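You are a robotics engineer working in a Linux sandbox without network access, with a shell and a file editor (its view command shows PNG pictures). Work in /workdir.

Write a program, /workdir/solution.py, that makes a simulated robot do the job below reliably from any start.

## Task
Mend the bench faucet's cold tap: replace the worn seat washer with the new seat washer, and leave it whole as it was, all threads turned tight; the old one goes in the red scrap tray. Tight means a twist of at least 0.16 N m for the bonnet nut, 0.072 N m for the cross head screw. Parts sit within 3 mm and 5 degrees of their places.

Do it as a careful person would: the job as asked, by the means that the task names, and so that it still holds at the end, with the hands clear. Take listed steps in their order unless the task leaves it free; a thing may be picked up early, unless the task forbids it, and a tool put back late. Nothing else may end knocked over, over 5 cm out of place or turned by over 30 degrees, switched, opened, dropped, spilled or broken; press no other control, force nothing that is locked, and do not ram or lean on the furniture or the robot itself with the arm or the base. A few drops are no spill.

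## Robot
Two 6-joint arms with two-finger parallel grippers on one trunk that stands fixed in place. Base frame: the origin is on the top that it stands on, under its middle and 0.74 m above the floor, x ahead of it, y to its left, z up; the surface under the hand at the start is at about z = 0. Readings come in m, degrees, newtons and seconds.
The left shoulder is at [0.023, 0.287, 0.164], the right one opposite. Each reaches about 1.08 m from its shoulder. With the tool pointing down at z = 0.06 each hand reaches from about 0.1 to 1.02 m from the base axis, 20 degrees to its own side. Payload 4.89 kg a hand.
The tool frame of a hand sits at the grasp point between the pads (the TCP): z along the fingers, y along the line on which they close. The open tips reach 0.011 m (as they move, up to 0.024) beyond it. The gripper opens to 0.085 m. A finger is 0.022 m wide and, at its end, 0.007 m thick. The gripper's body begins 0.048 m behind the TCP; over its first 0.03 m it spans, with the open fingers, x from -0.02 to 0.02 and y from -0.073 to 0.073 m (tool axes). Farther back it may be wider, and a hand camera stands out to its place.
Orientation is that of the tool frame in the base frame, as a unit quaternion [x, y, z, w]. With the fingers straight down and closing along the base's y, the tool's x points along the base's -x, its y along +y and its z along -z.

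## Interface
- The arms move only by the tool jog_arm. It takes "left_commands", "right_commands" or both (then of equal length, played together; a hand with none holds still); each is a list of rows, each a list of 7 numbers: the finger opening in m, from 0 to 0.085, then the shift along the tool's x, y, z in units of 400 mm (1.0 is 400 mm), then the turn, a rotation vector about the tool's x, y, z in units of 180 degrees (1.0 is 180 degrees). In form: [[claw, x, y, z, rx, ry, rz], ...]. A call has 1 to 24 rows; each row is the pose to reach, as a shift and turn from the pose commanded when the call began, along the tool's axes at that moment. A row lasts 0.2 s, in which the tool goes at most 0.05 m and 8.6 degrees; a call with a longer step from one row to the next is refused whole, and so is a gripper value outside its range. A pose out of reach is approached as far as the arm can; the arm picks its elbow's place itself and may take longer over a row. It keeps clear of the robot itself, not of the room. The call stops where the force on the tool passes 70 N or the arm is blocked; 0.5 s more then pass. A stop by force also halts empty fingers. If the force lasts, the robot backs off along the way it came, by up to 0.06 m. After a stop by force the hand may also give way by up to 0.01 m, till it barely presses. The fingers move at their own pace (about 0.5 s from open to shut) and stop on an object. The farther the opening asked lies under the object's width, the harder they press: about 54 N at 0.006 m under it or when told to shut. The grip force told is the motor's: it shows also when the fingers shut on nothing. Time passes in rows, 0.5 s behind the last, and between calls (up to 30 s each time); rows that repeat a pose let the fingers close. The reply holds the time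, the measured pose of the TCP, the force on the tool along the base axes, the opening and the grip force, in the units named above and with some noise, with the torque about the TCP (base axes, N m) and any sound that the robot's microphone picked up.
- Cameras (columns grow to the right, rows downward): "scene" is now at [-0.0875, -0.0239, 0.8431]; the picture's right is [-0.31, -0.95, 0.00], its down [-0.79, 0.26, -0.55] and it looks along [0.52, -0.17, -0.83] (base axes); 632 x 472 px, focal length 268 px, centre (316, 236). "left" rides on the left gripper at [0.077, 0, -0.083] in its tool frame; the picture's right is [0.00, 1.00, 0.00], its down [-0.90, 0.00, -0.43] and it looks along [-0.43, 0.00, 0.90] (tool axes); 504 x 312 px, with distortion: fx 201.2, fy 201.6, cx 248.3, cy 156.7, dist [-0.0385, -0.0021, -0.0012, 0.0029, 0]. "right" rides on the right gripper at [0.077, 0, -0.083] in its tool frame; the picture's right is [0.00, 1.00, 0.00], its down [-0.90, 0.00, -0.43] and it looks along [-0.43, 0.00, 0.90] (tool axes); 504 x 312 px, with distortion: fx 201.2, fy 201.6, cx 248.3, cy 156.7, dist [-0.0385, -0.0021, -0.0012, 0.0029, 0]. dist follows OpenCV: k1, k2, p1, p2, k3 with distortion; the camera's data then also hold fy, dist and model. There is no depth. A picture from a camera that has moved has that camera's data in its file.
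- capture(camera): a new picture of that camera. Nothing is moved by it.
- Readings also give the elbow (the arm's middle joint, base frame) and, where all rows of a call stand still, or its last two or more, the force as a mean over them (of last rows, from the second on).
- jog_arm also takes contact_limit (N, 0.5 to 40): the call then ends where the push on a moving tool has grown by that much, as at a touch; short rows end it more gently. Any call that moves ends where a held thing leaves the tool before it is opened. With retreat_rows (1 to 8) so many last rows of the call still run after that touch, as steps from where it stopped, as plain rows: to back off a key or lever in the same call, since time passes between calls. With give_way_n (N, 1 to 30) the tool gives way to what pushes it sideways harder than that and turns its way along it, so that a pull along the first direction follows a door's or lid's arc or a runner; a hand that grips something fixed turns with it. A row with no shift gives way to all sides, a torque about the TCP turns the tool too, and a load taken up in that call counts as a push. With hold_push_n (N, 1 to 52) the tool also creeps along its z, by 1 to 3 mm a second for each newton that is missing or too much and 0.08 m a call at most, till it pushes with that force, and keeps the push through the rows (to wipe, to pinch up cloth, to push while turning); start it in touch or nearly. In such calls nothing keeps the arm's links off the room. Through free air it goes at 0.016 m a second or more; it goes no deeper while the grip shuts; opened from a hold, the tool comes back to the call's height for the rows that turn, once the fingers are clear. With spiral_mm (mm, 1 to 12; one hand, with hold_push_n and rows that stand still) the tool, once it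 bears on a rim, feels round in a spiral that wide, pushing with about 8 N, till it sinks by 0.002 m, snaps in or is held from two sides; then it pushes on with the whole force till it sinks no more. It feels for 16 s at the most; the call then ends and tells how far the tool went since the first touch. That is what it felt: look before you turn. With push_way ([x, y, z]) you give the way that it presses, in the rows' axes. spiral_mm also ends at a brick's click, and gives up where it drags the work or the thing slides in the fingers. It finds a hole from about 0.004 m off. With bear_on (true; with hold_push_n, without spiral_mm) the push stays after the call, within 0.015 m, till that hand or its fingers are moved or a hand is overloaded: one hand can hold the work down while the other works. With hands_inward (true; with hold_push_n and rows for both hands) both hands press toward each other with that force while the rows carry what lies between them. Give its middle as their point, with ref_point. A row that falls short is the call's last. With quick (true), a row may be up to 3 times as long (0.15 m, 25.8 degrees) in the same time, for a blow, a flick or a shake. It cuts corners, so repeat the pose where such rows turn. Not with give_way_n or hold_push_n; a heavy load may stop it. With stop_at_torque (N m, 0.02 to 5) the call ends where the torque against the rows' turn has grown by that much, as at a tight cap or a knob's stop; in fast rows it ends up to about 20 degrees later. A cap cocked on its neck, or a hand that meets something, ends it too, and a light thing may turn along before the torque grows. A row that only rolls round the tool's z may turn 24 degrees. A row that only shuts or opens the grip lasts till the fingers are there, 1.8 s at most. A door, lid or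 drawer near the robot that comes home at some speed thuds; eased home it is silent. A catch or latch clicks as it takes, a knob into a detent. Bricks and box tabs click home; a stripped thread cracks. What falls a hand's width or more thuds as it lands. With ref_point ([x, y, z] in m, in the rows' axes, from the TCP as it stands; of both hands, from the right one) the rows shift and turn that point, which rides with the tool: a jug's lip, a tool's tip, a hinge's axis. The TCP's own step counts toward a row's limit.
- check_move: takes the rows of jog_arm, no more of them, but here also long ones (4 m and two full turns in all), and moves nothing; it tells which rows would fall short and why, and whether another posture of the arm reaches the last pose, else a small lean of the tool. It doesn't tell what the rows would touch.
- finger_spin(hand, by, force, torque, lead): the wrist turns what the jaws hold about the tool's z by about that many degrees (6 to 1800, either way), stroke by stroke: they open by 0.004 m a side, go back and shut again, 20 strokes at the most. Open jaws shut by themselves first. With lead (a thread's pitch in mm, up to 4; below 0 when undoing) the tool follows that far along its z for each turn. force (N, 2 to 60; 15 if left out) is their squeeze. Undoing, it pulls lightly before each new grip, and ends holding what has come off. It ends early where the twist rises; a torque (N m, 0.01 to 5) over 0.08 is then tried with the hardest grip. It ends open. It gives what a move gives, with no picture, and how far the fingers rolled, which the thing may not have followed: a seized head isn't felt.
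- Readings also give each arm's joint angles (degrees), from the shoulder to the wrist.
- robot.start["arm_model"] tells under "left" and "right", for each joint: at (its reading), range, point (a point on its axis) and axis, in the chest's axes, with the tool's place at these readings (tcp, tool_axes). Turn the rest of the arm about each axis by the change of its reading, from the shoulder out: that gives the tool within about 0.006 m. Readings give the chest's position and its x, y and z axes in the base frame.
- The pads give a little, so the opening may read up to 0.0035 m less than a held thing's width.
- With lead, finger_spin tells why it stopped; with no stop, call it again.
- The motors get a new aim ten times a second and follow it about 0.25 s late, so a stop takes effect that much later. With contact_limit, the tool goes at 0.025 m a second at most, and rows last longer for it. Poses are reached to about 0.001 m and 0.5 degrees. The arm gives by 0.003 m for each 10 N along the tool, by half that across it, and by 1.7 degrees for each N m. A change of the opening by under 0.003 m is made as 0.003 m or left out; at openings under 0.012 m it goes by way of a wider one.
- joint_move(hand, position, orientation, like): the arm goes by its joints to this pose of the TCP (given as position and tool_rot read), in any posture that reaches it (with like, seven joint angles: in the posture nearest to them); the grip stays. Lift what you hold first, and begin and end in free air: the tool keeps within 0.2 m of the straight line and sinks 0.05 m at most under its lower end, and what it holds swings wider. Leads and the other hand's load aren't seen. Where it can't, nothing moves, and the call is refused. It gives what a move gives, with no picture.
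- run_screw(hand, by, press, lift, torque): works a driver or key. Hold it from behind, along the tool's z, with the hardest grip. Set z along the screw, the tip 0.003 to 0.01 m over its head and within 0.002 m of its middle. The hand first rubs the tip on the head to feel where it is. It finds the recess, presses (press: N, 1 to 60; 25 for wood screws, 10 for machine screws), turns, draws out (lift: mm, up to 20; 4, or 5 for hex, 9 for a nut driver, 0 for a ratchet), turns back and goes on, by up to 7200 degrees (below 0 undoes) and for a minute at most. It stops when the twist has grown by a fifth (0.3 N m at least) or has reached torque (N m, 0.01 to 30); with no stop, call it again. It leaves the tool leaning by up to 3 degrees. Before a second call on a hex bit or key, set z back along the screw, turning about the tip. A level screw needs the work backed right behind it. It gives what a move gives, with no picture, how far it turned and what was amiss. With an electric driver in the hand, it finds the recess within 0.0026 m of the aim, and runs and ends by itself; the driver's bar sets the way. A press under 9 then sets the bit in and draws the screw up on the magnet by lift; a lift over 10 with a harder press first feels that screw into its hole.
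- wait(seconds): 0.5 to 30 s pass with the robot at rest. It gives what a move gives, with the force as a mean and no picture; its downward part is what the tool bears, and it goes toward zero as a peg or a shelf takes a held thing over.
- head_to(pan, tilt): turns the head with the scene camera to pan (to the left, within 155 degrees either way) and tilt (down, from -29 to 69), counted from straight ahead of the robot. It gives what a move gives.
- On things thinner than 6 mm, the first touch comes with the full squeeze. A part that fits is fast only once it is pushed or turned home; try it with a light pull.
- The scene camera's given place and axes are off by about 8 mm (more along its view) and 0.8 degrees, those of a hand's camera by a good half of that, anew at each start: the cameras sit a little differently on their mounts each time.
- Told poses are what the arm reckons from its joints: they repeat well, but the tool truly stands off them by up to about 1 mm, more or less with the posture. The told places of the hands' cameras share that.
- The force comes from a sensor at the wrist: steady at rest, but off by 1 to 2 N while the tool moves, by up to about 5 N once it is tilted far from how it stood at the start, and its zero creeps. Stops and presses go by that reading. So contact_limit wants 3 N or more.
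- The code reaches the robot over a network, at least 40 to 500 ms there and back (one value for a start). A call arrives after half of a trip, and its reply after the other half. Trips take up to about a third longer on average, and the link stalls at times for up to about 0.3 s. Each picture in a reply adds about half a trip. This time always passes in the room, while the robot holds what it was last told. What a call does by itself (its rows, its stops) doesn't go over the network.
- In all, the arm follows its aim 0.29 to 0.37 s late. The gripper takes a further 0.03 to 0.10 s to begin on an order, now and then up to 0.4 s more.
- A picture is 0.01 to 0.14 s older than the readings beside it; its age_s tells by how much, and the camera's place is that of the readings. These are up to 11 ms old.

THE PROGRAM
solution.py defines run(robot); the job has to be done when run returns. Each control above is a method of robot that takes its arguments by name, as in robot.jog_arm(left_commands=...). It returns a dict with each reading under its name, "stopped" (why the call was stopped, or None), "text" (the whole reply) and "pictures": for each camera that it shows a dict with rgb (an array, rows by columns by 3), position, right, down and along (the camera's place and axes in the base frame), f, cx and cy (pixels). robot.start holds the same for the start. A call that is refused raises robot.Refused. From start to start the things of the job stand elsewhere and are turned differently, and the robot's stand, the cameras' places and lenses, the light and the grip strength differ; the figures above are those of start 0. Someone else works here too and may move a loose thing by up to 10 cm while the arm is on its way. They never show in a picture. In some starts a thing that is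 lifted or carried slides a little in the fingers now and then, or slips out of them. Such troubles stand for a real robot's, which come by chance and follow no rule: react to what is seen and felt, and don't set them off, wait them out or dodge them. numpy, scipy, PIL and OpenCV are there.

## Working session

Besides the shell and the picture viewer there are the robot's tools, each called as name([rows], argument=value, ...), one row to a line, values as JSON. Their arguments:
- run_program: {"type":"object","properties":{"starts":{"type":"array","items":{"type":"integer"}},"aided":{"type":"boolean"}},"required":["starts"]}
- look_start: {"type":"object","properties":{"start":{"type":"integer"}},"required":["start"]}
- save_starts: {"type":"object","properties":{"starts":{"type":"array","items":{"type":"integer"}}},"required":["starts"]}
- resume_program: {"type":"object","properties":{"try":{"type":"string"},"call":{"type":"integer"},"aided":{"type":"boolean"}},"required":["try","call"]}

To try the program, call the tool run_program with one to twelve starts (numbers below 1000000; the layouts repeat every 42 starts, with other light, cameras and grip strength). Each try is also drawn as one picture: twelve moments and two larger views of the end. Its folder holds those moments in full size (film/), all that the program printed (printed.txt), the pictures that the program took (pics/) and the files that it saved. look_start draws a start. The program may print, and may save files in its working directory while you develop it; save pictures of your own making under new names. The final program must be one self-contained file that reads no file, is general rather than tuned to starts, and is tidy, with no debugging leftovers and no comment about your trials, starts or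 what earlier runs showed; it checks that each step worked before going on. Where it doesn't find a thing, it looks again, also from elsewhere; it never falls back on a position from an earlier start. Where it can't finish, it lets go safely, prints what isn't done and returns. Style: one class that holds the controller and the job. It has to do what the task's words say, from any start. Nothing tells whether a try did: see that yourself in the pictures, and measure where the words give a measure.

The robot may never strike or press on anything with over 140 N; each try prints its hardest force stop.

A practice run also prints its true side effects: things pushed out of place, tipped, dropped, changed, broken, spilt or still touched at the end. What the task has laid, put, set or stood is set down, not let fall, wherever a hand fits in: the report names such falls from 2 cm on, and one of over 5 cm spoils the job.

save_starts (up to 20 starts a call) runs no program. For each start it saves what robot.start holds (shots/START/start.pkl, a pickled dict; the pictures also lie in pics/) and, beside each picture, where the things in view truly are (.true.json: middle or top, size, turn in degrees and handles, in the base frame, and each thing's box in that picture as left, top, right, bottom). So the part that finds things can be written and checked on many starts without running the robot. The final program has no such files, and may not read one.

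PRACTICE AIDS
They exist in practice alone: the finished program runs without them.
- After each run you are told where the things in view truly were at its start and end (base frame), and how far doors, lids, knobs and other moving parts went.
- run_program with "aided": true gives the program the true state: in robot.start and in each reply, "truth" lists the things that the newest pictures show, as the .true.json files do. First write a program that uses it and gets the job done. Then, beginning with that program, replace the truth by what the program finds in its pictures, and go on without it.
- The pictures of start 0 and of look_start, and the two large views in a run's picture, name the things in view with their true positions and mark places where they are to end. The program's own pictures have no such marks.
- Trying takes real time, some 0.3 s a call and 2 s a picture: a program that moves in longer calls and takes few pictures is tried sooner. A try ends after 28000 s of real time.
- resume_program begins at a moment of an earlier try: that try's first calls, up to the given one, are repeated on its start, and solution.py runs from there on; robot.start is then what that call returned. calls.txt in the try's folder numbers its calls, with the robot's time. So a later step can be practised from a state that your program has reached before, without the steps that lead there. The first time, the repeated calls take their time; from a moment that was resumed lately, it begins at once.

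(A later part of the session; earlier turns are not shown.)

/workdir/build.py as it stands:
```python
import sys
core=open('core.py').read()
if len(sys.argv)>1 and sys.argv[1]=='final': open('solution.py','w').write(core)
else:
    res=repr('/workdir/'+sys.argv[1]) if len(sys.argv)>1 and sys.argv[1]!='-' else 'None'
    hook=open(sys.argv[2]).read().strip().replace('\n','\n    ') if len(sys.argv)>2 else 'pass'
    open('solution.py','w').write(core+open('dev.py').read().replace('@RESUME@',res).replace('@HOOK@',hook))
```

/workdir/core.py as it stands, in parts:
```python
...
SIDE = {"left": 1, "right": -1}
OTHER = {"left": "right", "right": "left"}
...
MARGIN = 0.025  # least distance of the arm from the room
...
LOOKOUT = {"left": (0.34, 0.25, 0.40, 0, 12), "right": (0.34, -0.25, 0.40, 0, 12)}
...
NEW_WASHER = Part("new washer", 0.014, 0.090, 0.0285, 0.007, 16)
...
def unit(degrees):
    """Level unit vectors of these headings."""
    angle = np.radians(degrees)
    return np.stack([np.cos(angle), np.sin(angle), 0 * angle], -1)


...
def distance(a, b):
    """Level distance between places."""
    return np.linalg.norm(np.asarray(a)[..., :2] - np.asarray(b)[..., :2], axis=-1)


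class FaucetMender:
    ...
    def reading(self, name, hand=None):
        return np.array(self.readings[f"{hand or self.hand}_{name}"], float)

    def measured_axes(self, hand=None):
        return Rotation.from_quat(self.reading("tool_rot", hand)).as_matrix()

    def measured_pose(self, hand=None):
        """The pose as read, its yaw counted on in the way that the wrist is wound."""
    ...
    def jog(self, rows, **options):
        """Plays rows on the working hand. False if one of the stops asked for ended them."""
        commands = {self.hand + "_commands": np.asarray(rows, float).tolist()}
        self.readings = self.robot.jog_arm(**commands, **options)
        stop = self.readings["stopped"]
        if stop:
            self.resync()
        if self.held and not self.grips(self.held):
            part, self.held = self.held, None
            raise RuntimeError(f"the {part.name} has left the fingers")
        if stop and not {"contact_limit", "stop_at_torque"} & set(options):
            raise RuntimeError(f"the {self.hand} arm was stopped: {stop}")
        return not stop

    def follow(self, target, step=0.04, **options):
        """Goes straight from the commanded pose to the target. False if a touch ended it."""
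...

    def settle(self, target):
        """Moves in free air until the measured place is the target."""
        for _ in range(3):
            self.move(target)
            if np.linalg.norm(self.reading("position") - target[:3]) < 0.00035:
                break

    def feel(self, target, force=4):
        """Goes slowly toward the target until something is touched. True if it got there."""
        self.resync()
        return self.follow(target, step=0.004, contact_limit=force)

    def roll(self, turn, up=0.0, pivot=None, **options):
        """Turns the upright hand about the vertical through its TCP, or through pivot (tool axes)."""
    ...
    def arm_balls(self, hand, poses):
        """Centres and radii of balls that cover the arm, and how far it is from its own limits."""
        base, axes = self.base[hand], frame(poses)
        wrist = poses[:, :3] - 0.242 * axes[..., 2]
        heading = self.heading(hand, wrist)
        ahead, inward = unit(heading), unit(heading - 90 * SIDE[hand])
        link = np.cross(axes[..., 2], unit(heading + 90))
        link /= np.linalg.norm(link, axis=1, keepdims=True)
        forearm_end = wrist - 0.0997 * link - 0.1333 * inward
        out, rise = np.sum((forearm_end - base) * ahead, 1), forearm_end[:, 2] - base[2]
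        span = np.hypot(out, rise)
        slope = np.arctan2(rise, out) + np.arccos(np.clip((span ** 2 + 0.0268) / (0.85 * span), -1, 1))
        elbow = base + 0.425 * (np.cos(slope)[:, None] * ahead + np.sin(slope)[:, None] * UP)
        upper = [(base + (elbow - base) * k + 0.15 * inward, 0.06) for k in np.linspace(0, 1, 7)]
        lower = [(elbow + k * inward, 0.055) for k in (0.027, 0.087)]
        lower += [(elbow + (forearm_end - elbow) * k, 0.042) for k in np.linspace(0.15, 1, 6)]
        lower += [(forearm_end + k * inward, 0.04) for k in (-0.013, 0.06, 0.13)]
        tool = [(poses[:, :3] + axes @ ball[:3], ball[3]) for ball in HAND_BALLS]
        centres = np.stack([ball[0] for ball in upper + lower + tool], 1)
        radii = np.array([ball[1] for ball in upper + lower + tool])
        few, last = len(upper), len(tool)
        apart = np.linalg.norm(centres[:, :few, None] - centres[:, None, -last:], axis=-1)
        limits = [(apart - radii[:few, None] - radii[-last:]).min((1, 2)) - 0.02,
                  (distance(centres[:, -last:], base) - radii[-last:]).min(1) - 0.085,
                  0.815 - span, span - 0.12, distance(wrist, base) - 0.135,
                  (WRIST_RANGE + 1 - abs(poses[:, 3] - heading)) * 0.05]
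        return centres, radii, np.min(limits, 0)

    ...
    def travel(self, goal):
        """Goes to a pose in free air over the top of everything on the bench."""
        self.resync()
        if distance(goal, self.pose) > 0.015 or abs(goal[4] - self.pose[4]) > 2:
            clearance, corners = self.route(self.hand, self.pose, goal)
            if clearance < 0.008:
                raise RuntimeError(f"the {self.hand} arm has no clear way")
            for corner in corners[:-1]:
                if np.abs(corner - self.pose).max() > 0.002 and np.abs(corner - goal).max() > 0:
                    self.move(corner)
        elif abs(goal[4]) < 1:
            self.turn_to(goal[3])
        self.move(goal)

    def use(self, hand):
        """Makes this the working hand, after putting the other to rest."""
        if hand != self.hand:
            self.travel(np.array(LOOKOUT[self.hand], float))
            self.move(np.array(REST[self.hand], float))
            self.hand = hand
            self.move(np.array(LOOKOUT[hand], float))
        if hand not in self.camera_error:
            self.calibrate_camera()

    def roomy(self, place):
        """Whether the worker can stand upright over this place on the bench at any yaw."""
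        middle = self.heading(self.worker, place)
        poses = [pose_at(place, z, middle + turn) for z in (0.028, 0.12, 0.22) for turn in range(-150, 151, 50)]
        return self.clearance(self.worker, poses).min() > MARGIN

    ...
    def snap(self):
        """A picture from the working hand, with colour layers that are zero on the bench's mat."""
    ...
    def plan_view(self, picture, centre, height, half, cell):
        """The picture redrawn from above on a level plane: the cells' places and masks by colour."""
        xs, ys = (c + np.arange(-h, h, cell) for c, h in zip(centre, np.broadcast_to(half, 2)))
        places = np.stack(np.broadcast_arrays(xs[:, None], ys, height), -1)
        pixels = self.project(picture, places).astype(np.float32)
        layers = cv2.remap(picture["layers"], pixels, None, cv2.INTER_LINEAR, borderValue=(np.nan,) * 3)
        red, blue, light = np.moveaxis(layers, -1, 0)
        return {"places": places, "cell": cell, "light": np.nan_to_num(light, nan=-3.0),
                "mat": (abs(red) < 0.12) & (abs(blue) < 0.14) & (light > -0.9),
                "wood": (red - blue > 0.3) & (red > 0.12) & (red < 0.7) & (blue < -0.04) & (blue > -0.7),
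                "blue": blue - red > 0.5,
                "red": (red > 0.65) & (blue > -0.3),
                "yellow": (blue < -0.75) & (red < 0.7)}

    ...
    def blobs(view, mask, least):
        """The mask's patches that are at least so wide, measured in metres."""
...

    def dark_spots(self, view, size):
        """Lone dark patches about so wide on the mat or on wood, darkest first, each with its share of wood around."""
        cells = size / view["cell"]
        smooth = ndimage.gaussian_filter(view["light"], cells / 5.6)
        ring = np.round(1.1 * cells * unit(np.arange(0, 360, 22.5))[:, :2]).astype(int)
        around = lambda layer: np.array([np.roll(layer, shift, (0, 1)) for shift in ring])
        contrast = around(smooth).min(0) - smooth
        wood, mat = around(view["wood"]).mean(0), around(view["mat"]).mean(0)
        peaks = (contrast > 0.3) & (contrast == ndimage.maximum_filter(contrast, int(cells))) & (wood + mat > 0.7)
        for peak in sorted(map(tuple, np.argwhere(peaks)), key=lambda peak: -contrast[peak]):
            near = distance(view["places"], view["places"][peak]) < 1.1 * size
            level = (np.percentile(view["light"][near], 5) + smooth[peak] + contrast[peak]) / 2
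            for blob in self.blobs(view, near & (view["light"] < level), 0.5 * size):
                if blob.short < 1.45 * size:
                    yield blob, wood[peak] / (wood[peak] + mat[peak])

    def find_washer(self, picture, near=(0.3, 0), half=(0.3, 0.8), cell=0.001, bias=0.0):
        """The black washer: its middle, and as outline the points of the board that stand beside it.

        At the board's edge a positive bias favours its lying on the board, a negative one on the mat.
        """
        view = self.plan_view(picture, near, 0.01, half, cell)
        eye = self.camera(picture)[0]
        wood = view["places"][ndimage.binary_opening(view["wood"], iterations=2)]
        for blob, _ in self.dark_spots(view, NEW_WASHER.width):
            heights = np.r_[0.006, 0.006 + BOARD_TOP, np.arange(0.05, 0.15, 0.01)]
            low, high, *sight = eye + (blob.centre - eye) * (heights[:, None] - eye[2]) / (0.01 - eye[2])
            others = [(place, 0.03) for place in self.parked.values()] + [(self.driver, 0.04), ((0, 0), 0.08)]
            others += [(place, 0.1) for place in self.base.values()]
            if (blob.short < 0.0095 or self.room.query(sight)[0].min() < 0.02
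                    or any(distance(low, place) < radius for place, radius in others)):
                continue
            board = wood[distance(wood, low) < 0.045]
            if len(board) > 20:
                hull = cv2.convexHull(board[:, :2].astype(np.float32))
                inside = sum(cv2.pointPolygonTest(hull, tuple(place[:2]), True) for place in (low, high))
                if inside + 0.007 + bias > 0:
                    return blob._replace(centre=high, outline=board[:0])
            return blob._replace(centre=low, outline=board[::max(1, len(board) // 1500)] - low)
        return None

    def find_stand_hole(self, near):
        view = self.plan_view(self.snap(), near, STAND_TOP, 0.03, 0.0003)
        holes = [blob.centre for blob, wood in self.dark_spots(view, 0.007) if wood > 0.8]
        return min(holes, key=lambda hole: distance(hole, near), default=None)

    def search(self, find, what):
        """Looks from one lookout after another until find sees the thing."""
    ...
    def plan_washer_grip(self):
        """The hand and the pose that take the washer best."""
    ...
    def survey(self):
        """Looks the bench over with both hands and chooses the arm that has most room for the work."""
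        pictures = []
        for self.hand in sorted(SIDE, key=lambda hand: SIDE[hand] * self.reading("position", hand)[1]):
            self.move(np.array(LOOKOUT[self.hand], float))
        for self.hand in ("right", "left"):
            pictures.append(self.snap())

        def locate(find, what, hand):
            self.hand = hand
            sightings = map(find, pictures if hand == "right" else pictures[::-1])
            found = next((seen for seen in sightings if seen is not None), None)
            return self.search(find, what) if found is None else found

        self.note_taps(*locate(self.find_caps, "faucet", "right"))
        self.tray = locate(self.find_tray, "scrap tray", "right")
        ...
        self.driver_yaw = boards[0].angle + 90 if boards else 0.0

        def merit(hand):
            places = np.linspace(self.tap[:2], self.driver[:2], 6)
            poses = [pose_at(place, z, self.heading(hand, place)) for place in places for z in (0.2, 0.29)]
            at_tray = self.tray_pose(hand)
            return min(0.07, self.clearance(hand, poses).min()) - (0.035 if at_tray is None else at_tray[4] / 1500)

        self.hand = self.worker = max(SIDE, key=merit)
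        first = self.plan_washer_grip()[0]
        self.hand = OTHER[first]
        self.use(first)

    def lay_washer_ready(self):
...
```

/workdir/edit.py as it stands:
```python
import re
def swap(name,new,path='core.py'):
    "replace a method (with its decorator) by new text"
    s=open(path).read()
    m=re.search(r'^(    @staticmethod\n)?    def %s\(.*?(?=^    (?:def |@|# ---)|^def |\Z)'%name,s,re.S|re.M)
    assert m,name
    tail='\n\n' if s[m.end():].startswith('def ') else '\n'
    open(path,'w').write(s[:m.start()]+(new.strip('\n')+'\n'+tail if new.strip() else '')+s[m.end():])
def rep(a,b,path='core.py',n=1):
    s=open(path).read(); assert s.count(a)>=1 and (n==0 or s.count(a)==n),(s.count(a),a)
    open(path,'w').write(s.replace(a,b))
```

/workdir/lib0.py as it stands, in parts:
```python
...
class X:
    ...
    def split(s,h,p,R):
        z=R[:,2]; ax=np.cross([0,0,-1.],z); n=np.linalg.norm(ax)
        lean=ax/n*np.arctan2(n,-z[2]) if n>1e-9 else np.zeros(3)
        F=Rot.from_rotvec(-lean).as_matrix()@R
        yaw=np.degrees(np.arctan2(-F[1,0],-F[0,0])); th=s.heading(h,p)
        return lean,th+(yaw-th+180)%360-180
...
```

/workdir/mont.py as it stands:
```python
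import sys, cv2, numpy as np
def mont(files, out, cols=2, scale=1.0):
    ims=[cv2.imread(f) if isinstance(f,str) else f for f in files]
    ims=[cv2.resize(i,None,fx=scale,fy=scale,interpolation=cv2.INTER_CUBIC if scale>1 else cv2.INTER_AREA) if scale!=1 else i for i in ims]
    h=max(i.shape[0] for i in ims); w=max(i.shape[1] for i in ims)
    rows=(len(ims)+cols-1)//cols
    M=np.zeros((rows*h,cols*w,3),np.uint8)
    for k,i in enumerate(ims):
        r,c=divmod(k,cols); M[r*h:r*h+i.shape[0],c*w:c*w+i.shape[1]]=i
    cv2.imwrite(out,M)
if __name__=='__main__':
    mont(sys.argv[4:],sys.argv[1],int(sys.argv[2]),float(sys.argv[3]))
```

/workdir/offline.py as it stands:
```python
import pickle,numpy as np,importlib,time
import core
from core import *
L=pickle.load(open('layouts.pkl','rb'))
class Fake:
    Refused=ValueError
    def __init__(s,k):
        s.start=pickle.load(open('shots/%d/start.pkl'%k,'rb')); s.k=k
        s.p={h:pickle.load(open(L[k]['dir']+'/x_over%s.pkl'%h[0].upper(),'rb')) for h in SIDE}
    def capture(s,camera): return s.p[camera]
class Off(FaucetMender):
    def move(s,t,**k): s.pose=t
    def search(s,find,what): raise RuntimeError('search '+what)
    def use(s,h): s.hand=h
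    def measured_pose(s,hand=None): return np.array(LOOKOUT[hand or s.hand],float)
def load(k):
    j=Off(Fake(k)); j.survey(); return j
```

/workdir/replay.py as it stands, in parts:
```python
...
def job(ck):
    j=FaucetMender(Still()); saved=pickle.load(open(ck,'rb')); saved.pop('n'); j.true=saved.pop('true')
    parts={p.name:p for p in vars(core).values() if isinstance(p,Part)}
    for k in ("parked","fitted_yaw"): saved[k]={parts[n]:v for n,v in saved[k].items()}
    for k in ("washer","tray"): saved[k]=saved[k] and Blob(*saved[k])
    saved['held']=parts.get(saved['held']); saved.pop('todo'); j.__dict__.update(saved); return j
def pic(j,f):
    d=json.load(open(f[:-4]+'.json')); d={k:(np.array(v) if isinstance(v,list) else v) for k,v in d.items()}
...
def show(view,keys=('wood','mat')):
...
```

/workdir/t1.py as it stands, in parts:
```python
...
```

run_program(starts=[0], aided=true)

```text
start 0: the program ran to its end; ended at 18 s after 179 calls; force stops 0; side effects: none; picture: runs/029_start0/film.png
truly, at the start (base frame, m): bench faucet middle [0.255, 0.044, 0.077], turned -82.0 degrees; fluted cold handle middle [0.291, -0.002, 0.116], turned -82.0 degrees; blue button cap middle [0.291, -0.002, 0.144], turned -82.0 degrees; scrap top [0.316, -0.243, 0.004], turned -65.0 degrees; faucet leaflet middle [0.616, -0.011, 0.133], turned -86.0 degrees; short cross screwdriver middle [0.389, 0.34, 0.086], turned -87.0 degrees; red scrap tray middle [0.316, -0.243, 0.011], turned -65.0 degrees; faucet parts board middle [0.327, 0.357, 0.03], turned -87.0 degrees
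truly, at the end (base frame, m): bench faucet middle [0.255, 0.044, 0.077], turned -82.0 degrees; fluted cold handle middle [0.291, -0.002, 0.116], turned -82.0 degrees; blue button cap middle [0.291, -0.002, 0.144], turned -82.0 degrees; scrap top [0.316, -0.243, 0.004], turned -65.0 degrees; short cross screwdriver middle [0.389, 0.34, 0.086], turned -87.0 degrees; faucet parts board middle [0.327, 0.357, 0.03], turned -87.0 degrees; red shop towel middle [0.323, -0.524, 0.018], its own corners [[0.279, -0.515, 0.001], [0.243, -0.582, 0.015], [0.361, -0.673, 0.003], [0.341, -0.397, 0.001]], 33% lying open
': [0.092, 0.14]}, {'name': 'blue button cap', 'centre': [0.291, -0.002, 0.144], 'size': [0.022, 0.022, 0.014], 'yaw': -82.0, 'tilt': 0, 'foot_top_z': [0.137, 0.15]}, {'name': 'scrap', 'top': [0.316, -0.243, 0.004], 'size': [0.134, 0.094], 'yaw': -65.0}, {'name': 'short cross screwdriver', 'centre': [0.389, 0.34, 0.086], 'size': [0.03, 0.027, 0.137], 'yaw': -87.0, 'tilt': 1, 'foot_top_z': [0.017, 0.154]}, {'name': 'faucet parts board', 'centre': [0.327, 0.357, 0.03], 'size': [0.24, 0.3, 0.059], 'yaw': -87.0, 'tilt': 0, 'foot_top_z': [0.0, 0.059]}, {'name': 'red shop towel', 'centre': [0.323, -0.524, 0.018], 'corners': [[0.224, -0.544, 0.01], [0.361, -0.673, 0.003], [0.449, -0.527, 0.002], [0.341, -0.397, 0.001]], 'top_z': 0.06, 'own_corners': [[0.279, -0.515, 0.001], [0.243, -0.582, 0.015], [0.361, -0.673, 0.003], [0.341, -0.397, 0.001]], 'lies_open': 0.33}], 'pictures': {}}
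{'stopped': None, 'text': "left hand would fall short: row 14, 15, 16, 17, 18, 19, 20, 21, 22, 23, 24 (row 14: the arm would meet the robot's body; short by 0.01 m and 0.0 degrees; no clear posture reaches the last pose from here)", 'left hand would fall short': "row 14, 15, 16, 17, 18, 19, 20, 21, 22, 23, 24 (row 14: the arm would meet the robot's body; short by 0.01 m and 0.0 degrees; no clear posture reaches the last pose from here)", 'truth': [{'name': 'bench faucet', 'centre': [0.255, 0.044, 0.077], 'size': [0.25, 0.188, 0.155], 'yaw': -82.0, 'tilt': 0, 'foot_top_z': [0.0, 0.155]}, {'name': 'fluted cold handle', 'centre': [0.291, -0.002, 0.116], 'size': [0.04, 0.04, 0.048], 'yaw': -82.0, 'tilt': 0, 'foot_top_z': [0.092, 0.14]}, {'name': 'blue button cap', 'centre': [0.291, -0.002, 0.144], 'size': [0.022, 0.022, 0.014], 'yaw': -82.0, 'tilt': 0, 'foot_top_z': [0.137, 0.15]}, {'name': 'scrap', 'top': [0.316, -0.243, 0.004], 'size': [0.134, 0.094], 'yaw': -65.0}, {'name': 'short cross screwdriver', 'centre': [0.389, 0.34, 0.086], 'size': [0.03, 0.027, 0.137], 'yaw': -87.0, 'tilt': 1, 'foot_top_z': [0.017, 0.154]}, {'name': 'faucet parts board', 'centre': [0.327, 0.357, 0.03], 'size': [0.24, 0.3, 0.059], 'yaw': -87.0, 'tilt': 0, 'foot_top_z': [0.0, 0.059]}, {'name': 'red shop towel', 'centre': [0.323, -0.524, 0.018], 'corners': [[0.224, -0.544, 0.01], [0.361, -0.673, 0.003], [0.449, -0.527, 0.002], [0.341, -0.397, 0.001]], 'top_z': 0.06, 'own_corners': [[0.279, -0.515, 0.001], [0.243, -0.582, 0.015], [0.361, -0.673, 0.003], [0.341, -0.397, 0.001]], 'lies_open': 0.33}], 'pictures': {}}
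```

```bash
cd /workdir && python - <<E
from replay import *
j=job('runs/028_start0/x_ck23.pkl')
D=pickle.load(open('runs/029_start0/x_reach.pkl','rb'))
import collections
why=collections.Counter()
row=[]
for n,(poses,t) in enumerate(D):
    m=re.search(r'short: row ([\d, ]+) \(row \d+: ([^;]*)',t)
    rows=[int(x) for x in m.group(1).split(',')] if m else []
    if m: why[m.group(2)]+=1
    r=distance(poses,j.base['left'])
    own=j.arm_balls('left',poses)[2]
    ok=[k for k in range(1,24) if k+1 not in rows]
    mod=[k for k in range(1,24) if own[k]>MARGIN]
    row.append('%2.0f/%2.0f'%(100*r[max(ok)] if ok else 0,100*r[max(mod)] if mod else 0)+('*' if ok and len(ok)!=max(ok) else ' '))
    if n%11==10: print('z %.3f lean %3d '%(poses[1,2],poses[1,4]),' '.join(row)); row=[]
print(why)
E
```

```text
z 0.027 lean   0  25/25  25/25  25/25  25/25  25/25  25/25  25/25  25/25  25/25  25/25  25/25 
z 0.027 lean  15  29/28  25/24  21/21  19/18  18/19  20/22  22/23  24/23  28/28  32/31  33/33 
z 0.027 lean -15  20/21  24/23  28/28  32/31  33/33  32/31  29/28  25/24  21/21  19/18  18/17 
z 0.027 lean -25  18/23  22/22  30/29  36/36   0/ 0  35/35  30/30  24/24  19/18  15/14  14/14 
z 0.027 lean  25  30/30  24/24  19/18  15/16  14/17  18/20  21/23  22/24  30/29  36/36   0/ 0 
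z 0.027 lean  45  31/31  21/20  15/14  14/14  14/14  14/15  17/20  22/24  31/30   0/ 0   0/ 0 
z 0.027 lean  55  30/30  17/16  15/14  14/14  14/14  14/14  15/19  21/24  29/29   0/ 0   0/ 0 
z 0.120 lean   0  19/19  20/21  21/22  21/22  19/22  22/24  21/23  20/21  21/22  21/22  19/21 
z 0.220 lean   0  16/19  18/18  19/17  19/20  18/21  17/19  16/17  18/18  19/17  19/17  18/17 
z 0.027 lean   0  25/25  25/25  25/25  25/25  25/25  25/25  25/25  25/25  25/25  25/25   0/25 
z 0.027 lean  15  28/28  25/24  21/21  19/18  18/19  20/22  22/23  24/23  28/28  32/31   0/33 
z 0.027 lean -15  20/21  24/23  28/28  32/31  33/33  31/31  28/28  25/24  21/21  19/18   0/17 
z 0.027 lean -25  18/23  22/22  30/29  36/36   0/ 0  35/35  30/30  24/24  18/18  15/14   0/14 
z 0.027 lean  25  30/30  24/24  18/18  15/16  14/17  18/20  21/23  22/24  30/29  36/36   0/ 0 
z 0.027 lean  45  31/31  20/20  14/14  14/14  14/14  14/15  17/20  21/24  31/30   0/ 0   0/ 0 
z 0.027 lean  55  30/30  17/16  14/14  14/14  14/14  14/14  15/19  21/24  29/29   0/ 0   0/ 0 
Counter({"the arm would meet the robot's body": 154, 'joint 6 at its end (1 is at the shoulder)': 5})
```

```bash
cd /workdir && python - <<'E'
from edit import *
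rep('''"wood": (red - blue > 0.3) & (red > 0.12) & (red < 0.7) & (blue < -0.04) & (blue > -0.7),''',
    '''"wood": (red - blue > 0.3) & (abs(red - 0.42) < 0.28) & (abs(blue + 0.37) < 0.33) & (light > -0.75),''')
rep(".min((1, 2)) - 0.02,",".min((1, 2)) - 0.028,")
swap('resync','''
    def resync(self, share=1.0):
        """Draws the reckoned command toward the measured pose; right while nothing presses on the tool."""
        pose, axes = self.measured_pose(), self.measured_axes()
        if share < 1:
            pose = self.pose + share * (pose - self.pose)
            turn = Rotation.from_matrix(self.aim[1].T @ axes).as_rotvec()
            axes = self.aim[1] @ Rotation.from_rotvec(share * turn).as_matrix()
        self.pose, self.aim = pose, (pose[:3], axes)

    def control(self, hand):
        self.hand = hand
        self.resync()
''')
rep('''        if stop:
            self.resync()
''','''        short = "out of reach" in self.readings["text"]
        if stop or short:
            self.resync()
''')
rep('''            raise RuntimeError(f"the {self.hand} arm was stopped: {stop}")
''','''            raise RuntimeError(f"the {self.hand} arm was stopped: {stop}")
        if short and not stop:
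            raise RuntimeError(f"the {self.hand} arm fell short of its aim")
''')
swap('move','''
    def move(self, target, step=0.04):
        """A straight move that ends in free air."""
        self.follow(target, step)
        self.resync(0.3)
''')
swap('settle','''
    def settle(self, target):
        """Moves in free air until the measured place is the target."""
        for _ in range(4):
            self.move(target)
            if np.linalg.norm(self.reading("position") - target[:3]) < 0.0007:
                break
''')
rep('''        self.resync()
        return self.follow(target, step=0.004''','''        return self.follow(target, step=0.004''')
rep('''on the bench."""
        self.resync()
''','''on the bench."""
''')
rep('''            self.hand = hand
            self.move(np.array(LOOKOUT[hand], float))''','''            self.control(hand)
            self.move(np.array(LOOKOUT[hand], float))''')
rep('''        for self.hand in sorted(SIDE, key=lambda hand: SIDE[hand] * self.reading("position", hand)[1]):
            self.move(np.array(LOOKOUT[self.hand], float))
        for self.hand in ("right", "left"):
            pictures.append(self.snap())
''','''        for hand in sorted(SIDE, key=lambda hand: SIDE[hand] * self.reading("position", hand)[1]):
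            self.control(hand)
            self.move(np.array(LOOKOUT[hand], float))
        for hand in ("right", "left"):
            self.control(hand)
            pictures.append(self.snap())
''')
rep('''            self.hand = hand
            sightings''','''            self.control(hand)
            sightings''')
rep('''        self.hand = self.worker = max(SIDE, key=merit)
        first = self.plan_washer_grip()[0]
        self.hand = OTHER[first]
''','''        self.worker = max(SIDE, key=merit)
        self.control(self.worker)
        first = self.plan_washer_grip()[0]
        self.control(OTHER[first])
''')
E
python - <<E
from replay import *
from mont import mont
ims=[]
for run,ck,fs,c in (('028_start4',23,['053_left','066_left','078_left','083_left'],(0.43,-0.09)),('028_start2',23,['032_right','044_right'],(0.272,0.08)),('028_start30',20,['028_right','050_right','056_right','070_right'],(0.42,-0.38))):
    j=job('runs/%s/x_ck%d.pkl'%(run,ck))
    for f in sorted(glob.glob('runs/%s/pics/*.png'%run))[9:18]:
        if 'scene' in f: continue
        p=pic(j,f); w=j.find_washer(p,c,0.13,0.0005)
        v=j.plan_view(p,c,0.01,0.13,0.0005)
        print(f,p['position'],w and (w.centre,len(w.outline)),[(b.centre,round(b.short,4)) for b,_ in j.dark_spots(v,0.014)] if w is None else '')
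E
```

```text
runs/028_start4/pics/024_left.png [ 0.2369 -0.0083  0.3124] None [(array([0.3648, 0.0119, 0.01  ]), 0.0077)]
runs/028_start4/pics/027_left.png [ 0.2764 -0.1096  0.3124] (array([0.5014, 0.0351, 0.006 ]), 0) 
runs/028_start4/pics/031_left.png [0.3021 0.2755 0.1355] None []
runs/028_start4/pics/053_left.png [ 0.4685 -0.1559  0.1693] (array([ 0.4302, -0.0896,  0.006 ]), 0) 
runs/028_start4/pics/066_left.png [ 0.4709 -0.1588  0.1783] (array([ 0.4303, -0.0897,  0.006 ]), 0) 
runs/028_start4/pics/078_left.png [ 0.4715 -0.1582  0.1791] (array([ 0.4303, -0.0898,  0.006 ]), 0) 
runs/028_start4/pics/083_left.png [ 0.4666 -0.1902  0.1467] (array([ 0.4321, -0.0936,  0.006 ]), 0) 
runs/028_start4/pics/087_left.png [0.2825 0.2514 0.4953] (array([ 0.4254, -0.0916,  0.006 ]), 0) 
runs/028_start4/pics/091_left.png [ 0.3908 -0.0905  0.1866] (array([ 0.43  , -0.0893,  0.006 ]), 0) 
runs/028_start2/pics/024_right.png [ 0.3065 -0.232   0.3129] (array([0.2836, 0.1496, 0.015 ]), 0) 
runs/028_start2/pics/028_right.png [ 0.3827 -0.1542  0.3127] (array([0.2757, 0.0725, 0.015 ]), 0) 
runs/028_start2/pics/032_right.png [0.3133 0.0214 0.1703] (array([0.2727, 0.0813, 0.006 ]), 1777) 
runs/028_start2/pics/044_right.png [0.3238 0.0197 0.1789] (array([0.2727, 0.0813, 0.006 ]), 1726) 
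runs/028_start2/pics/057_right.png [0.3239 0.0195 0.1784] (array([0.2731, 0.0808, 0.006 ]), 1623) 
runs/028_start2/pics/069_right.png [0.3252 0.02   0.179 ] (array([0.2849, 0.1485, 0.015 ]), 0) 
runs/028_start2/pics/082_right.png [0.3248 0.0193 0.1789] (array([0.2728, 0.0808, 0.006 ]), 1571) 
runs/028_start2/pics/094_right.png [0.3243 0.0189 0.1788] (array([0.2727, 0.0808, 0.006 ]), 1641) 
runs/028_start2/pics/106_right.png [0.3248 0.019  0.1793] (array([0.2725, 0.081 , 0.006 ]), 1629) 
runs/028_start30/pics/024_right.png [ 0.337  -0.3145  0.3119] None []
runs/028_start30/pics/028_right.png [0.2572 0.0167 0.1571] None []
runs/028_start30/pics/050_right.png [ 0.4791 -0.4291  0.1695] None [(array([ 0.4227, -0.378 ,  0.01  ]), 0.0091), (array([ 0.4174, -0.3745,  0.01  ]), 0.0076)]
runs/028_start30/pics/054_right.png [ 0.2835 -0.2508  0.4977] (array([ 0.4193, -0.3751,  0.006 ]), 0) 
runs/028_start30/pics/058_right.png [ 0.4203 -0.4517  0.1702] (array([ 0.418 , -0.3756,  0.006 ]), 0) 
runs/028_start30/pics/074_right.png [ 0.4204 -0.4565  0.1708] (array([ 0.421 , -0.3798,  0.006 ]), 0) 
```

```bash
cd /workdir && python - <<E
from replay import *
from mont import mont
ims=[]
for run,ck,f,c in (('028_start2',23,'069_right',(0.278,0.115)),('028_start30',20,'050_right',(0.42,-0.38)),('028_start2',23,'024_right',(0.278,0.115))):
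    j=job('runs/%s/x_ck%d.pkl'%(run,ck)); p=pic(j,'runs/%s/pics/%s.png'%(run,f)); v=j.plan_view(p,c,0.01,0.06,0.00025)
    ims.append(show(v,()))
    v=j.plan_view(p,c,0.01,0.13,0.0005)
    print([(b.centre,round(b.short,4)) for b,_ in j.dark_spots(v,0.014)])
    ims.append(cv2.resize(p['rgb'][...,::-1],None,fx=1.0,fy=1.0))
mont(ims[::2]+ims[1::2],'v/a.png',3,1)
E
```

```text
[(array([0.2714, 0.0825, 0.01  ]), 0.0076), (array([0.2837, 0.1522, 0.01  ]), 0.0102)]
[(array([ 0.4227, -0.378 ,  0.01  ]), 0.0091), (array([ 0.4174, -0.3745,  0.01  ]), 0.0076)]
[(array([ 0.3226, -0.011 ,  0.01  ]), 0.01), (array([0.2729, 0.0769, 0.01  ]), 0.011), (array([0.2832, 0.1559, 0.01  ]), 0.0155), (array([0.3409, 0.1943, 0.01  ]), 0.009)]
```

View /workdir/v/a.png

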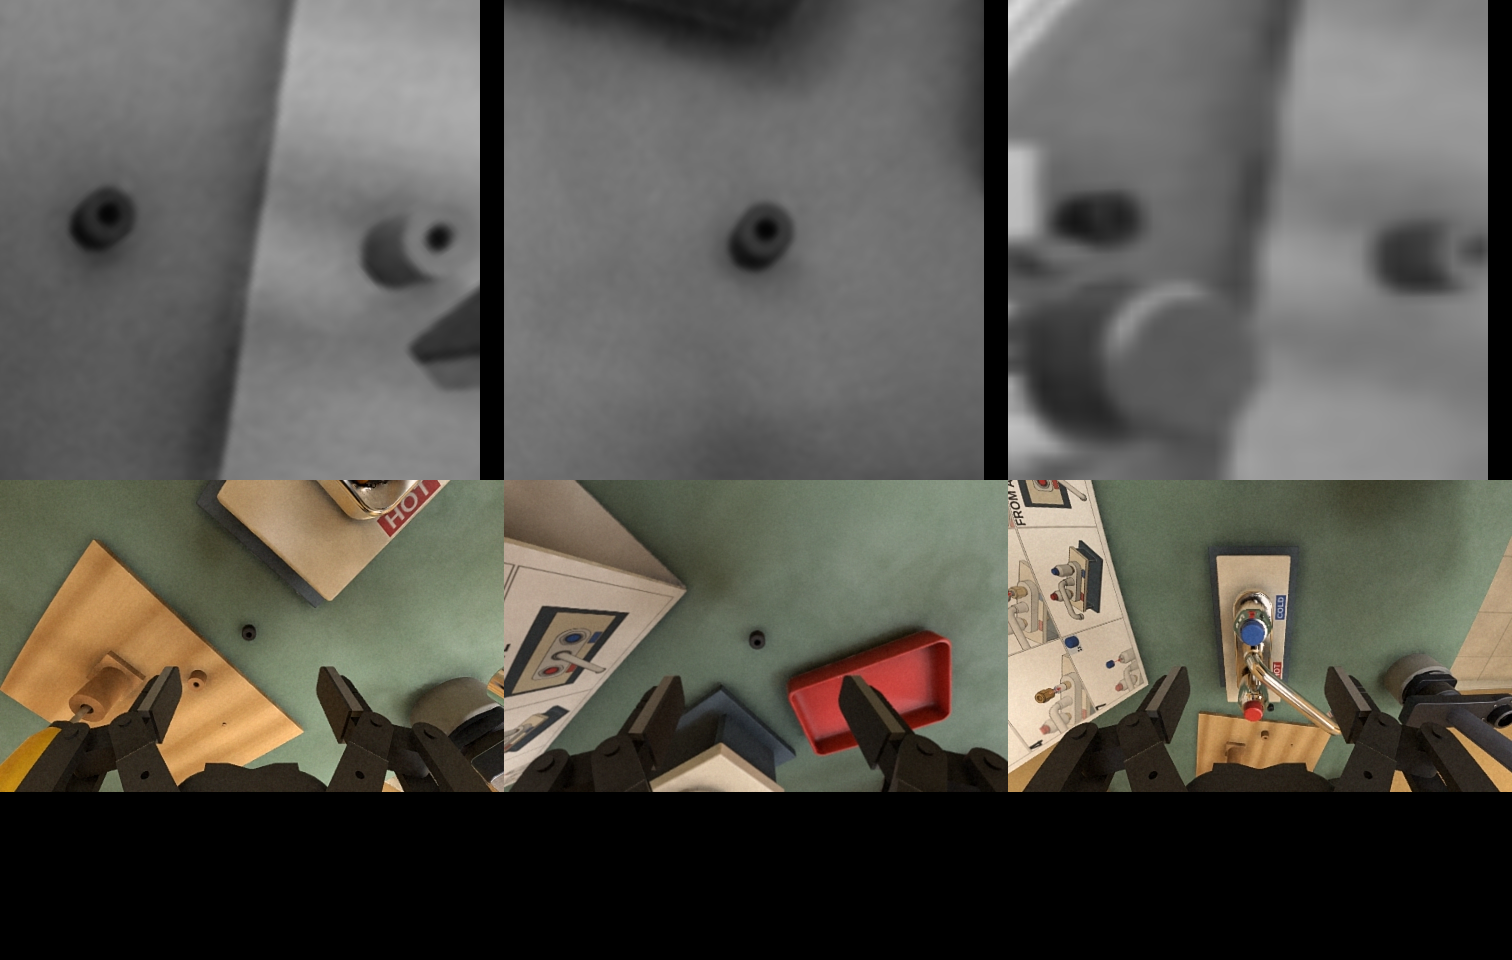

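```bash
cd /workdir && python - <<'E'
from edit import *
swap('dark_spots','''
    def dark_spots(self, view, size):
        """Lone dark patches about so wide on the mat or on wood, darkest first, each with how brown it is."""
        cells = size / view["cell"]
        smooth = ndimage.gaussian_filter(view["light"], cells / 5.6)
        ring = np.round(1.1 * cells * unit(np.arange(0, 360, 22.5))[:, :2]).astype(int)
        around = lambda layer: np.array([np.roll(layer, shift, (0, 1)) for shift in ring])
        contrast = around(smooth).min(0) - smooth
        peaks = (contrast > 0.3) & (contrast == ndimage.maximum_filter(contrast, int(1.5 * cells)))
        peaks &= around(view["wood"] | view["mat"]).mean(0) > 0.7
        for peak in sorted(map(tuple, np.argwhere(peaks)), key=lambda peak: -contrast[peak]):
            dark = view["light"] < smooth[peak] + 0.6 * contrast[peak]
            dark &= distance(view["places"], view["places"][peak]) < 1.1 * size
            for blob in self.blobs(view, dark, 0.5 * size):
                if blob.short < 1.45 * size:
                    self.dbg = contrast[peak], smooth[peak]
                    yield blob, np.median(view["brown"][dark])
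''')
rep('''"light": np.nan_to_num(light, nan=-3.0),''','''"light": np.nan_to_num(light, nan=-3.0), "brown": red - blue,''')
E
cat > t2.py <<'E'
from offline import *
import replay,glob
np.set_printoptions(suppress=True,precision=3,linewidth=160)
def rpt(j,p,v,tr,tag):
    out=[]
    for b,br in j.dark_spots(v,0.014):
        d=distance(b.centre,tr)
        out.append('%s s%.1f l%.1f c%.2f v%.2f br%.2f'%('T%.0f'%(d*1e3) if d<0.018 else 'F(%.2f,%.2f)'%tuple(b.centre[:2]),b.short*1e3,b.long*1e3,*j.dbg,br))
    print(tag,' | '.join(out))
for k in range(42):
    j=Off(Fake(k)); j.hand='left'; p=j.snap(); w=L[k].get('new seat washer')
    if w is None: continue
    rpt(j,p,j.plan_view(p,(0.3,0.15),0.01,(0.25,0.45),0.001),w['centre'],'%d z%.0f'%(k,w['centre'][2]*1e3))
for run,ck,c in (('028_start4',23,(0.43,-0.09)),('028_start2',23,(0.272,0.08)),('028_start30',20,(0.42,-0.38)),('028_start0',23,(0.196,0.218))):
    j=replay.job('runs/%s/x_ck%d.pkl'%(run,ck))
    for f in sorted(glob.glob('runs/%s/pics/*.png'%run))[11:16]:
        p=replay.pic(j,f); rpt(j,p,j.plan_view(p,c,0.01,0.13,0.0005),c,f[5:])
E
python t2.py
```

```text
0 z7 T7 s15.0 l17.0 c0.71 v-0.74 br0.00
1 z15 T1 s14.0 l15.0 c0.66 v-0.34 br0.34
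2 z6 T7 s14.0 l17.0 c0.65 v-0.65 br-0.00
3 z6 T8 s15.0 l17.0 c0.76 v-0.79 br0.01 | F(0.22,-0.29) s16.7 l21.0 c0.68 v-0.87 br0.85 | F(0.30,-0.29) s16.4 l23.7 c0.53 v-0.90 br1.30
4 z15 T8 s15.0 l16.0 c0.82 v-0.85 br0.57
5 z15 T10 s13.0 l17.0 c0.91 v-1.00 br0.64
6 z6 T5 s15.0 l15.0 c0.57 v-0.61 br-0.03
7 z15 F(0.36,-0.21) s17.3 l23.5 c0.98 v-1.46 br1.23 | T8 s14.0 l15.0 c0.51 v-0.44 br0.06
8 z15 T10 s13.0 l15.8 c0.41 v-0.37 br0.26
9 z15 T7 s13.7 l18.0 c0.75 v-0.54 br0.36 | F(0.22,-0.22) s9.5 l16.7 c0.72 v-0.89 br0.72 | F(0.23,-0.09) s9.4 l22.1 c0.53 v-1.53 br0.99 | F(0.19,-0.24) s10.0 l21.0 c0.46 v-0.54 br0.62
10 z15 T7 s14.4 l15.8 c0.72 v-0.80 br0.59
11 z6 T5 s13.7 l17.3 c0.74 v-0.76 br0.02
12 z15 T11 s14.0 l16.0 c0.55 v-0.60 br0.61
13 z6 T12 s14.0 l17.1 c0.62 v-0.66 br-0.01 | F(0.33,-0.15) s10.5 l27.9 c0.58 v-1.26 br1.19
14 z15 T2 s15.0 l16.0 c0.69 v-0.56 br0.48
15 z6 T4 s16.0 l16.0 c0.64 v-0.64 br-0.02 | F(0.55,0.56) s8.5 l20.9 c0.45 v-0.71 br0.08 | F(0.05,0.26) s8.0 l31.0 c0.33 v-2.50 brnan
16 z15 T7 s13.7 l17.3 c0.90 v-0.63 br0.35
17 z15 T7 s14.0 l15.0 c0.55 v-0.58 br0.27
18 z15 F(0.28,-0.30) s8.0 l18.0 c1.15 v-1.02 br0.61 | F(0.36,-0.29) s13.0 l26.0 c0.80 v-0.88 br1.31 | T5 s13.5 l17.5 c0.68 v-0.72 br0.22 | F(0.35,-0.21) s19.8 l29.9 c0.34 v-0.94 br1.16 | F(0.27,0.08) s9.3 l17.3 c0.33 v-0.17 br0.64
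19 z15 T3 s12.0 l13.0 c0.50 v-0.78 br0.33
20 z6 F(0.41,-0.12) s9.0 l15.0 c0.82 v-1.62 br1.40 | T6 s13.7 l17.3 c0.67 v-0.77 br-0.01
21 z15 T9 s13.0 l15.0 c0.65 v-1.37 br0.40 | F(0.37,0.55) s18.8 l21.6 c0.45 v-0.74 br0.95 | F(0.30,0.46) s8.0 l8.0 c0.31 v-0.37 br0.84 | F(0.30,0.45) s9.1 l17.4 c0.31 v-0.37 br0.84
22 z15 F(0.33,-0.20) s15.8 l29.2 c0.69 v-1.31 br1.11 | T1 s14.0 l16.0 c0.63 v-0.35 br0.35
23 z15 F(0.31,-0.00) s10.0 l23.7 c1.10 v-1.56 br0.81 | T3 s14.0 l16.0 c0.82 v-0.85 br0.64
24 z7 T7 s15.0 l15.0 c0.99 v-1.01 br0.05 | F(0.34,-0.17) s12.5 l17.3 c0.89 v-1.62 br1.20 | F(0.32,0.09) s8.0 l9.0 c0.33 v-0.14 br0.61 | F(0.32,0.11) s9.7 l18.4 c0.33 v-0.14 br0.61
25 z15 T4 s12.0 l15.0 c0.40 v-0.48 br0.36
26 z15 T7 s14.0 l16.0 c0.47 v-0.33 br0.38
27 z15 T10 s11.6 l15.8 c0.57 v-0.51 br0.25 | F(0.26,-0.26) s9.3 l26.3 c0.32 v-0.31 br0.62 | F(0.54,0.54) s10.0 l30.4 c0.31 v-0.80 br0.16
28 z15 T4 s15.1 l17.3 c0.66 v-0.41 br0.40 | F(0.54,0.07) s14.0 l18.0 c0.61 v-1.03 br0.33
29 z7 T9 s15.0 l15.0 c0.66 v-0.87 br0.06
30 z15 T9 s15.0 l17.0 c0.99 v-0.73 br0.33 | F(0.35,-0.20) s15.2 l22.4 c0.81 v-1.42 br1.57
31 z15 T7 s14.4 l15.8 c0.69 v-0.71 br0.52 | F(0.09,0.47) s8.1 l25.0 c0.32 v-1.09 br0.54
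32 z15 T4 s13.0 l17.0 c1.18 v-1.13 br0.59 | F(0.14,0.20) s11.5 l14.0 c1.02 v-0.97 br0.21
33 z15 T7 s14.0 l17.0 c0.85 v-0.82 br0.58
34 z15 T3 s14.4 l16.6 c0.60 v-0.38 br0.38 | F(0.34,-0.30) s11.0 l28.0 c0.35 v-1.06 br1.11
35 z6 T10 s13.7 l16.6 c0.72 v-1.28 br0.12
36 z15 T9 s12.0 l15.0 c0.47 v-0.57 br0.47
37 z15 T9 s14.0 l16.0 c0.73 v-0.50 br0.40
38 z6 F(0.31,-0.10) s13.7 l15.1 c1.69 v-2.12 br1.10 | T8 s14.0 l18.0 c0.68 v-0.64 br-0.03
39 z15 T9 s14.0 l14.0 c0.54 v-0.51 br0.44 | F(0.22,0.18) s9.0 l13.0 c0.42 v-0.31 br0.23
40 z15 T5 s14.0 l16.0 c0.74 v-0.68 br0.46
41 z15 F(0.30,-0.16) s12.7 l29.4 c0.52 v-1.14 br1.13 | T6 s13.7 l17.3 c0.49 v-0.25 br0.40
028_start4/pics/031_left.png 
028_start4/pics/053_left.png T2 s13.6 l16.9 c1.31 v-1.90 br0.26
028_start4/pics/066_left.png T2 s13.6 l16.1 c1.31 v-1.83 br0.18
028_start4/pics/078_left.png T2 s13.9 l16.4 c1.27 v-1.75 br0.18
028_start4/pics/083_left.png T3 s13.5 l18.8 c1.14 v-1.72 br0.14
028_start2/pics/032_right.png T1 s13.2 l16.5 c1.28 v-1.62 br0.21
028_start2/pics/044_right.png T2 s13.6 l16.8 c1.02 v-1.36 br0.19 | F(0.28,0.15) s11.8 l17.8 c0.32 v-0.58 br1.06
028_start2/pics/057_right.png T2 s13.2 l16.4 c1.15 v-1.54 br0.18 | F(0.28,0.15) s13.0 l18.9 c0.38 v-0.60 br1.06
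028_start2/pics/069_right.png T2 s12.9 l16.4 c1.16 v-1.50 br0.21 | F(0.28,0.15) s12.9 l18.9 c0.38 v-0.56 br1.08
028_start2/pics/082_right.png T2 s13.2 l16.8 c1.20 v-1.55 br0.18
028_start30/pics/050_right.png T4 s13.2 l17.1 c1.21 v-1.32 br0.06
028_start30/pics/054_right.png T6 s14.3 l16.4 c0.74 v-0.96 br0.04
028_start30/pics/058_right.png T3 s13.5 l17.0 c1.23 v-1.16 br0.08
028_start30/pics/074_right.png T2 s13.0 l17.5 c1.20 v-1.04 br0.06
028_start0/pics/032_left.png T5 s14.6 l17.6 c1.75 v-1.72 br0.24
028_start0/pics/042_left.png T5 s14.4 l17.7 c1.74 v-1.65 br0.23
028_start0/pics/055_left.png T5 s14.3 l17.8 c1.72 v-1.69 br0.25
028_start0/pics/065_left.png T5 s14.8 l17.9 c1.75 v-1.64 br0.24
028_start0/pics/077_left.png T5 s14.7 l17.5 c1.77 v-1.72 br0.26
```

```bash
cd /workdir && python - <<'E'
from edit import *
rep('''                    self.dbg = contrast[peak], smooth[peak]
''','')
rep('''            for blob in self.blobs(view, dark, 0.5 * size):
                if blob.short < 1.45 * size:
''','''            for blob in self.blobs(view, dark, 0.5 * size):
                if blob.long < 1.55 * size:
''')
rep("for blob, _ in self.dark_spots(view, NEW_WASHER.width):","for blob, brown in self.dark_spots(view, NEW_WASHER.width):")
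rep("if (blob.short < 0.0095 or self.room","if (blob.short < 0.0105 or brown > 0.8 or self.room")
rep('''        wood = view["places"][ndimage.binary_opening(view["wood"], iterations=2)]
''','''        patches = ndimage.label(ndimage.binary_opening(view["wood"], iterations=round(0.003 / cell)))[0]
''')
rep('''            board = wood[distance(wood, low) < 0.045]
            if len(board) > 20:
                hull = cv2.convexHull(board[:, :2].astype(np.float32))
''','''            near = (patches > 0) & (distance(view["places"], low) < 0.045)
            board = view["places"][near]
            if len(board) > 20:
                nearest = patches[near] == patches[near][np.argmin(distance(board, low))]
                hull = cv2.convexHull(board[nearest, :2].astype(np.float32))
''')
rep('''holes = [blob.centre for blob, wood in self.dark_spots(view, 0.007) if wood > 0.8]''','''holes = [blob.centre for blob, _ in self.dark_spots(view, 0.007)]''')
rep("for z in (0.028, 0.12, 0.22) for turn","for z in (0.022, 0.12, 0.22) for turn")
E
sed -i 's/    def move(s,t,\*\*k): s.pose=t/    def move(s,t,*a,**k): s.pose=t\n    def resync(s,*a): s.pose=s.measured_pose()/' offline.py; python t1.py $(seq 0 41) 2>&1 | cut -c1-200; python build.py
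```

```text
 0 drv  -1 wash   7 -1 wall 0.75 l l [-90.   0.] clr 28 spots 6 0.17 tray 12.0 3.6s
 1 drv  -0 wash   1  0 wall 0.63 l l [-20.   0.] clr 62 spots 6 0.32 tray 24.0 4.7s
 2 drv   1 wash   7  0 wall 0.58 r r [-90.   0.] clr 51 spots 6 0.21 tray 0.0 4.2s
3 search faucet
 4 drv  -1 wash   7  0 wall 0.75 l l [-60.  25.] clr 49 spots 6 0.25 tray 12.0 5.1s
 5 drv  -1 wash   8  0 wall 0.75 l l [ 0. 15.] clr 57 spots 6 0.19 tray 0.0 3.1s
 6 drv   0 wash   6  0 wall 0.85 l l [-50.  15.] clr 38 spots 6 0.19 tray 0.0 3.0s
 7 drv   1 wash   7  0 wall 0.59 l l [0. 0.] clr 47 spots 6 0.43 tray 24.0 8.4s
 8 drv  -0 wash   9  0 wall 0.63 l l [ 0. 15.] clr 72 spots 6 0.26 tray 24.0 3.2s
 9 drv  -0 wash   6  0 wall 0.58 r r [ 0. 15.] clr 54 spots 6 0.20 tray 12.0 3.5s
10 drv   1 wash   8  0 wall 0.84 l l [-60.  25.] clr 32 spots 6 0.16 tray 0.0 3.3s
11 search faucet
12 drv   0 wash  12  0 wall 0.72 l l [ 0. 15.] clr 31 spots 6 0.17 tray 12.0 3.1s
13 drv  -0 wash  10  0 wall 0.54 r r [-80. -15.] clr 52 spots 6 0.23 tray 0.0 3.7s
14 drv  -1 wash   3  0 wall 0.63 l l [-60.  25.] clr 62 spots 6 0.23 tray 24.0 3.7s
15 drv   0 wash   5  0 wall 0.70 l l [-10.  45.] clr 29 spots 6 0.22 tray None 3.7s
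16 drv  -0 wash   6  0 wall 0.59 r r [0. 0.] clr 35 spots 6 0.20 tray 0.0 2.6s
17 drv   0 wash   7  0 wall 0.73 l l [-80.  25.] clr 58 spots 6 0.21 tray 12.0 2.6s
18 drv   0 wash   3  0 wall 0.54 r r [ 0. 15.] clr 52 spots 6 0.23 tray 0.0 4.1s
19 drv  -0 wash   4  0 wall 0.78 l l [-30.  35.] clr 44 spots 6 0.22 tray 0.0 4.6s
20 drv   0 wash   8  0 wall 0.54 r r [ 0. 15.] clr 43 spots 6 0.26 tray 0.0 3.3s
21 search faucet
22 drv   1 wash   2  0 wall 0.59 r r [0. 0.] clr 67 spots 6 0.22 tray 0.0 4.4s
23 drv  -0 wash   1  0 wall 0.74 l l [ 0. 15.] clr 25 spots 6 0.16 tray 12.0 3.1s
24 drv   0 wash   6 -1 wall 0.54 r r [80. 15.] clr 70 spots 6 0.24 tray 12.0 5.8s
25 drv   0 wash   4  0 wall 0.73 l l [-70.  25.] clr 59 spots 6 0.18 tray 0.0 3.3s
26 drv  -2 wash   7  0 wall 0.59 r r [-60.  15.] clr 31 spots 6 0.32 tray 12.0 6.4s
27 drv  -0 wash  12  0 wall 0.59 r r [-20.   0.] clr 29 spots 6 0.33 tray 0.0 4.3s
28 drv   0 wash   5  0 wall 0.55 r r [30.  0.] clr 32 spots 6 0.25 tray 0.0 5.5s
29 drv   1 wash   9 -1 wall 0.63 l l [ 0. 35.] clr 29 spots 6 0.23 tray 24.0 4.7s
30 drv  -0 wash   7  0 wall 0.54 r r [-40.  15.] clr 56 spots 6 0.29 tray 0.0 6.0s
31 drv   0 wash   7  0 wall 0.78 l l [-90.  45.] clr 40 spots 6 0.26 tray 0.0 4.5s
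32 drv  -0 wash   6  0 wall 0.84 l l [50. 25.] clr 33 spots 6 0.17 tray 0.0 3.1s
33 drv   1 wash   6  0 wall 0.85 l l [-60.  35.] clr 62 spots 6 0.16 tray 0.0 3.1s
34 drv   0 wash   3  0 wall 0.64 l l [0. 0.] clr 63 spots 6 0.21 tray 24.0 5.1s
35 drv   0 wash   9  0 wall 0.83 l l [-20.  55.] clr 43 spots 6 0.19 tray 0.0 3.7s
36 drv   0 wash  10  0 wall 0.81 l l [-60.  15.] clr 43 spots 6 0.17 tray 0.0 3.8s
37 drv   1 wash   8  0 wall 0.64 r r [-60.  25.] clr 25 spots 6 0.21 tray 0.0 2.4s
38 drv   0 wash   9  0 wall 0.70 l l [-180.  -15.] clr 50 spots 6 0.45 tray 12.0 9.0s
39 drv   0 wash   8  0 wall 0.83 l l [-60.  15.] clr 32 spots 6 0.20 tray 0.0 3.5s
40 drv  -1 wash   4  0 wall 0.74 l l [-70.  25.] clr 59 spots 6 0.18 tray 12.0 3.8s
41 drv   0 wash   6  0 wall 0.53 r r [20.  0.] clr 48 spots 6 0.20 tray 0.0 3.7s
```

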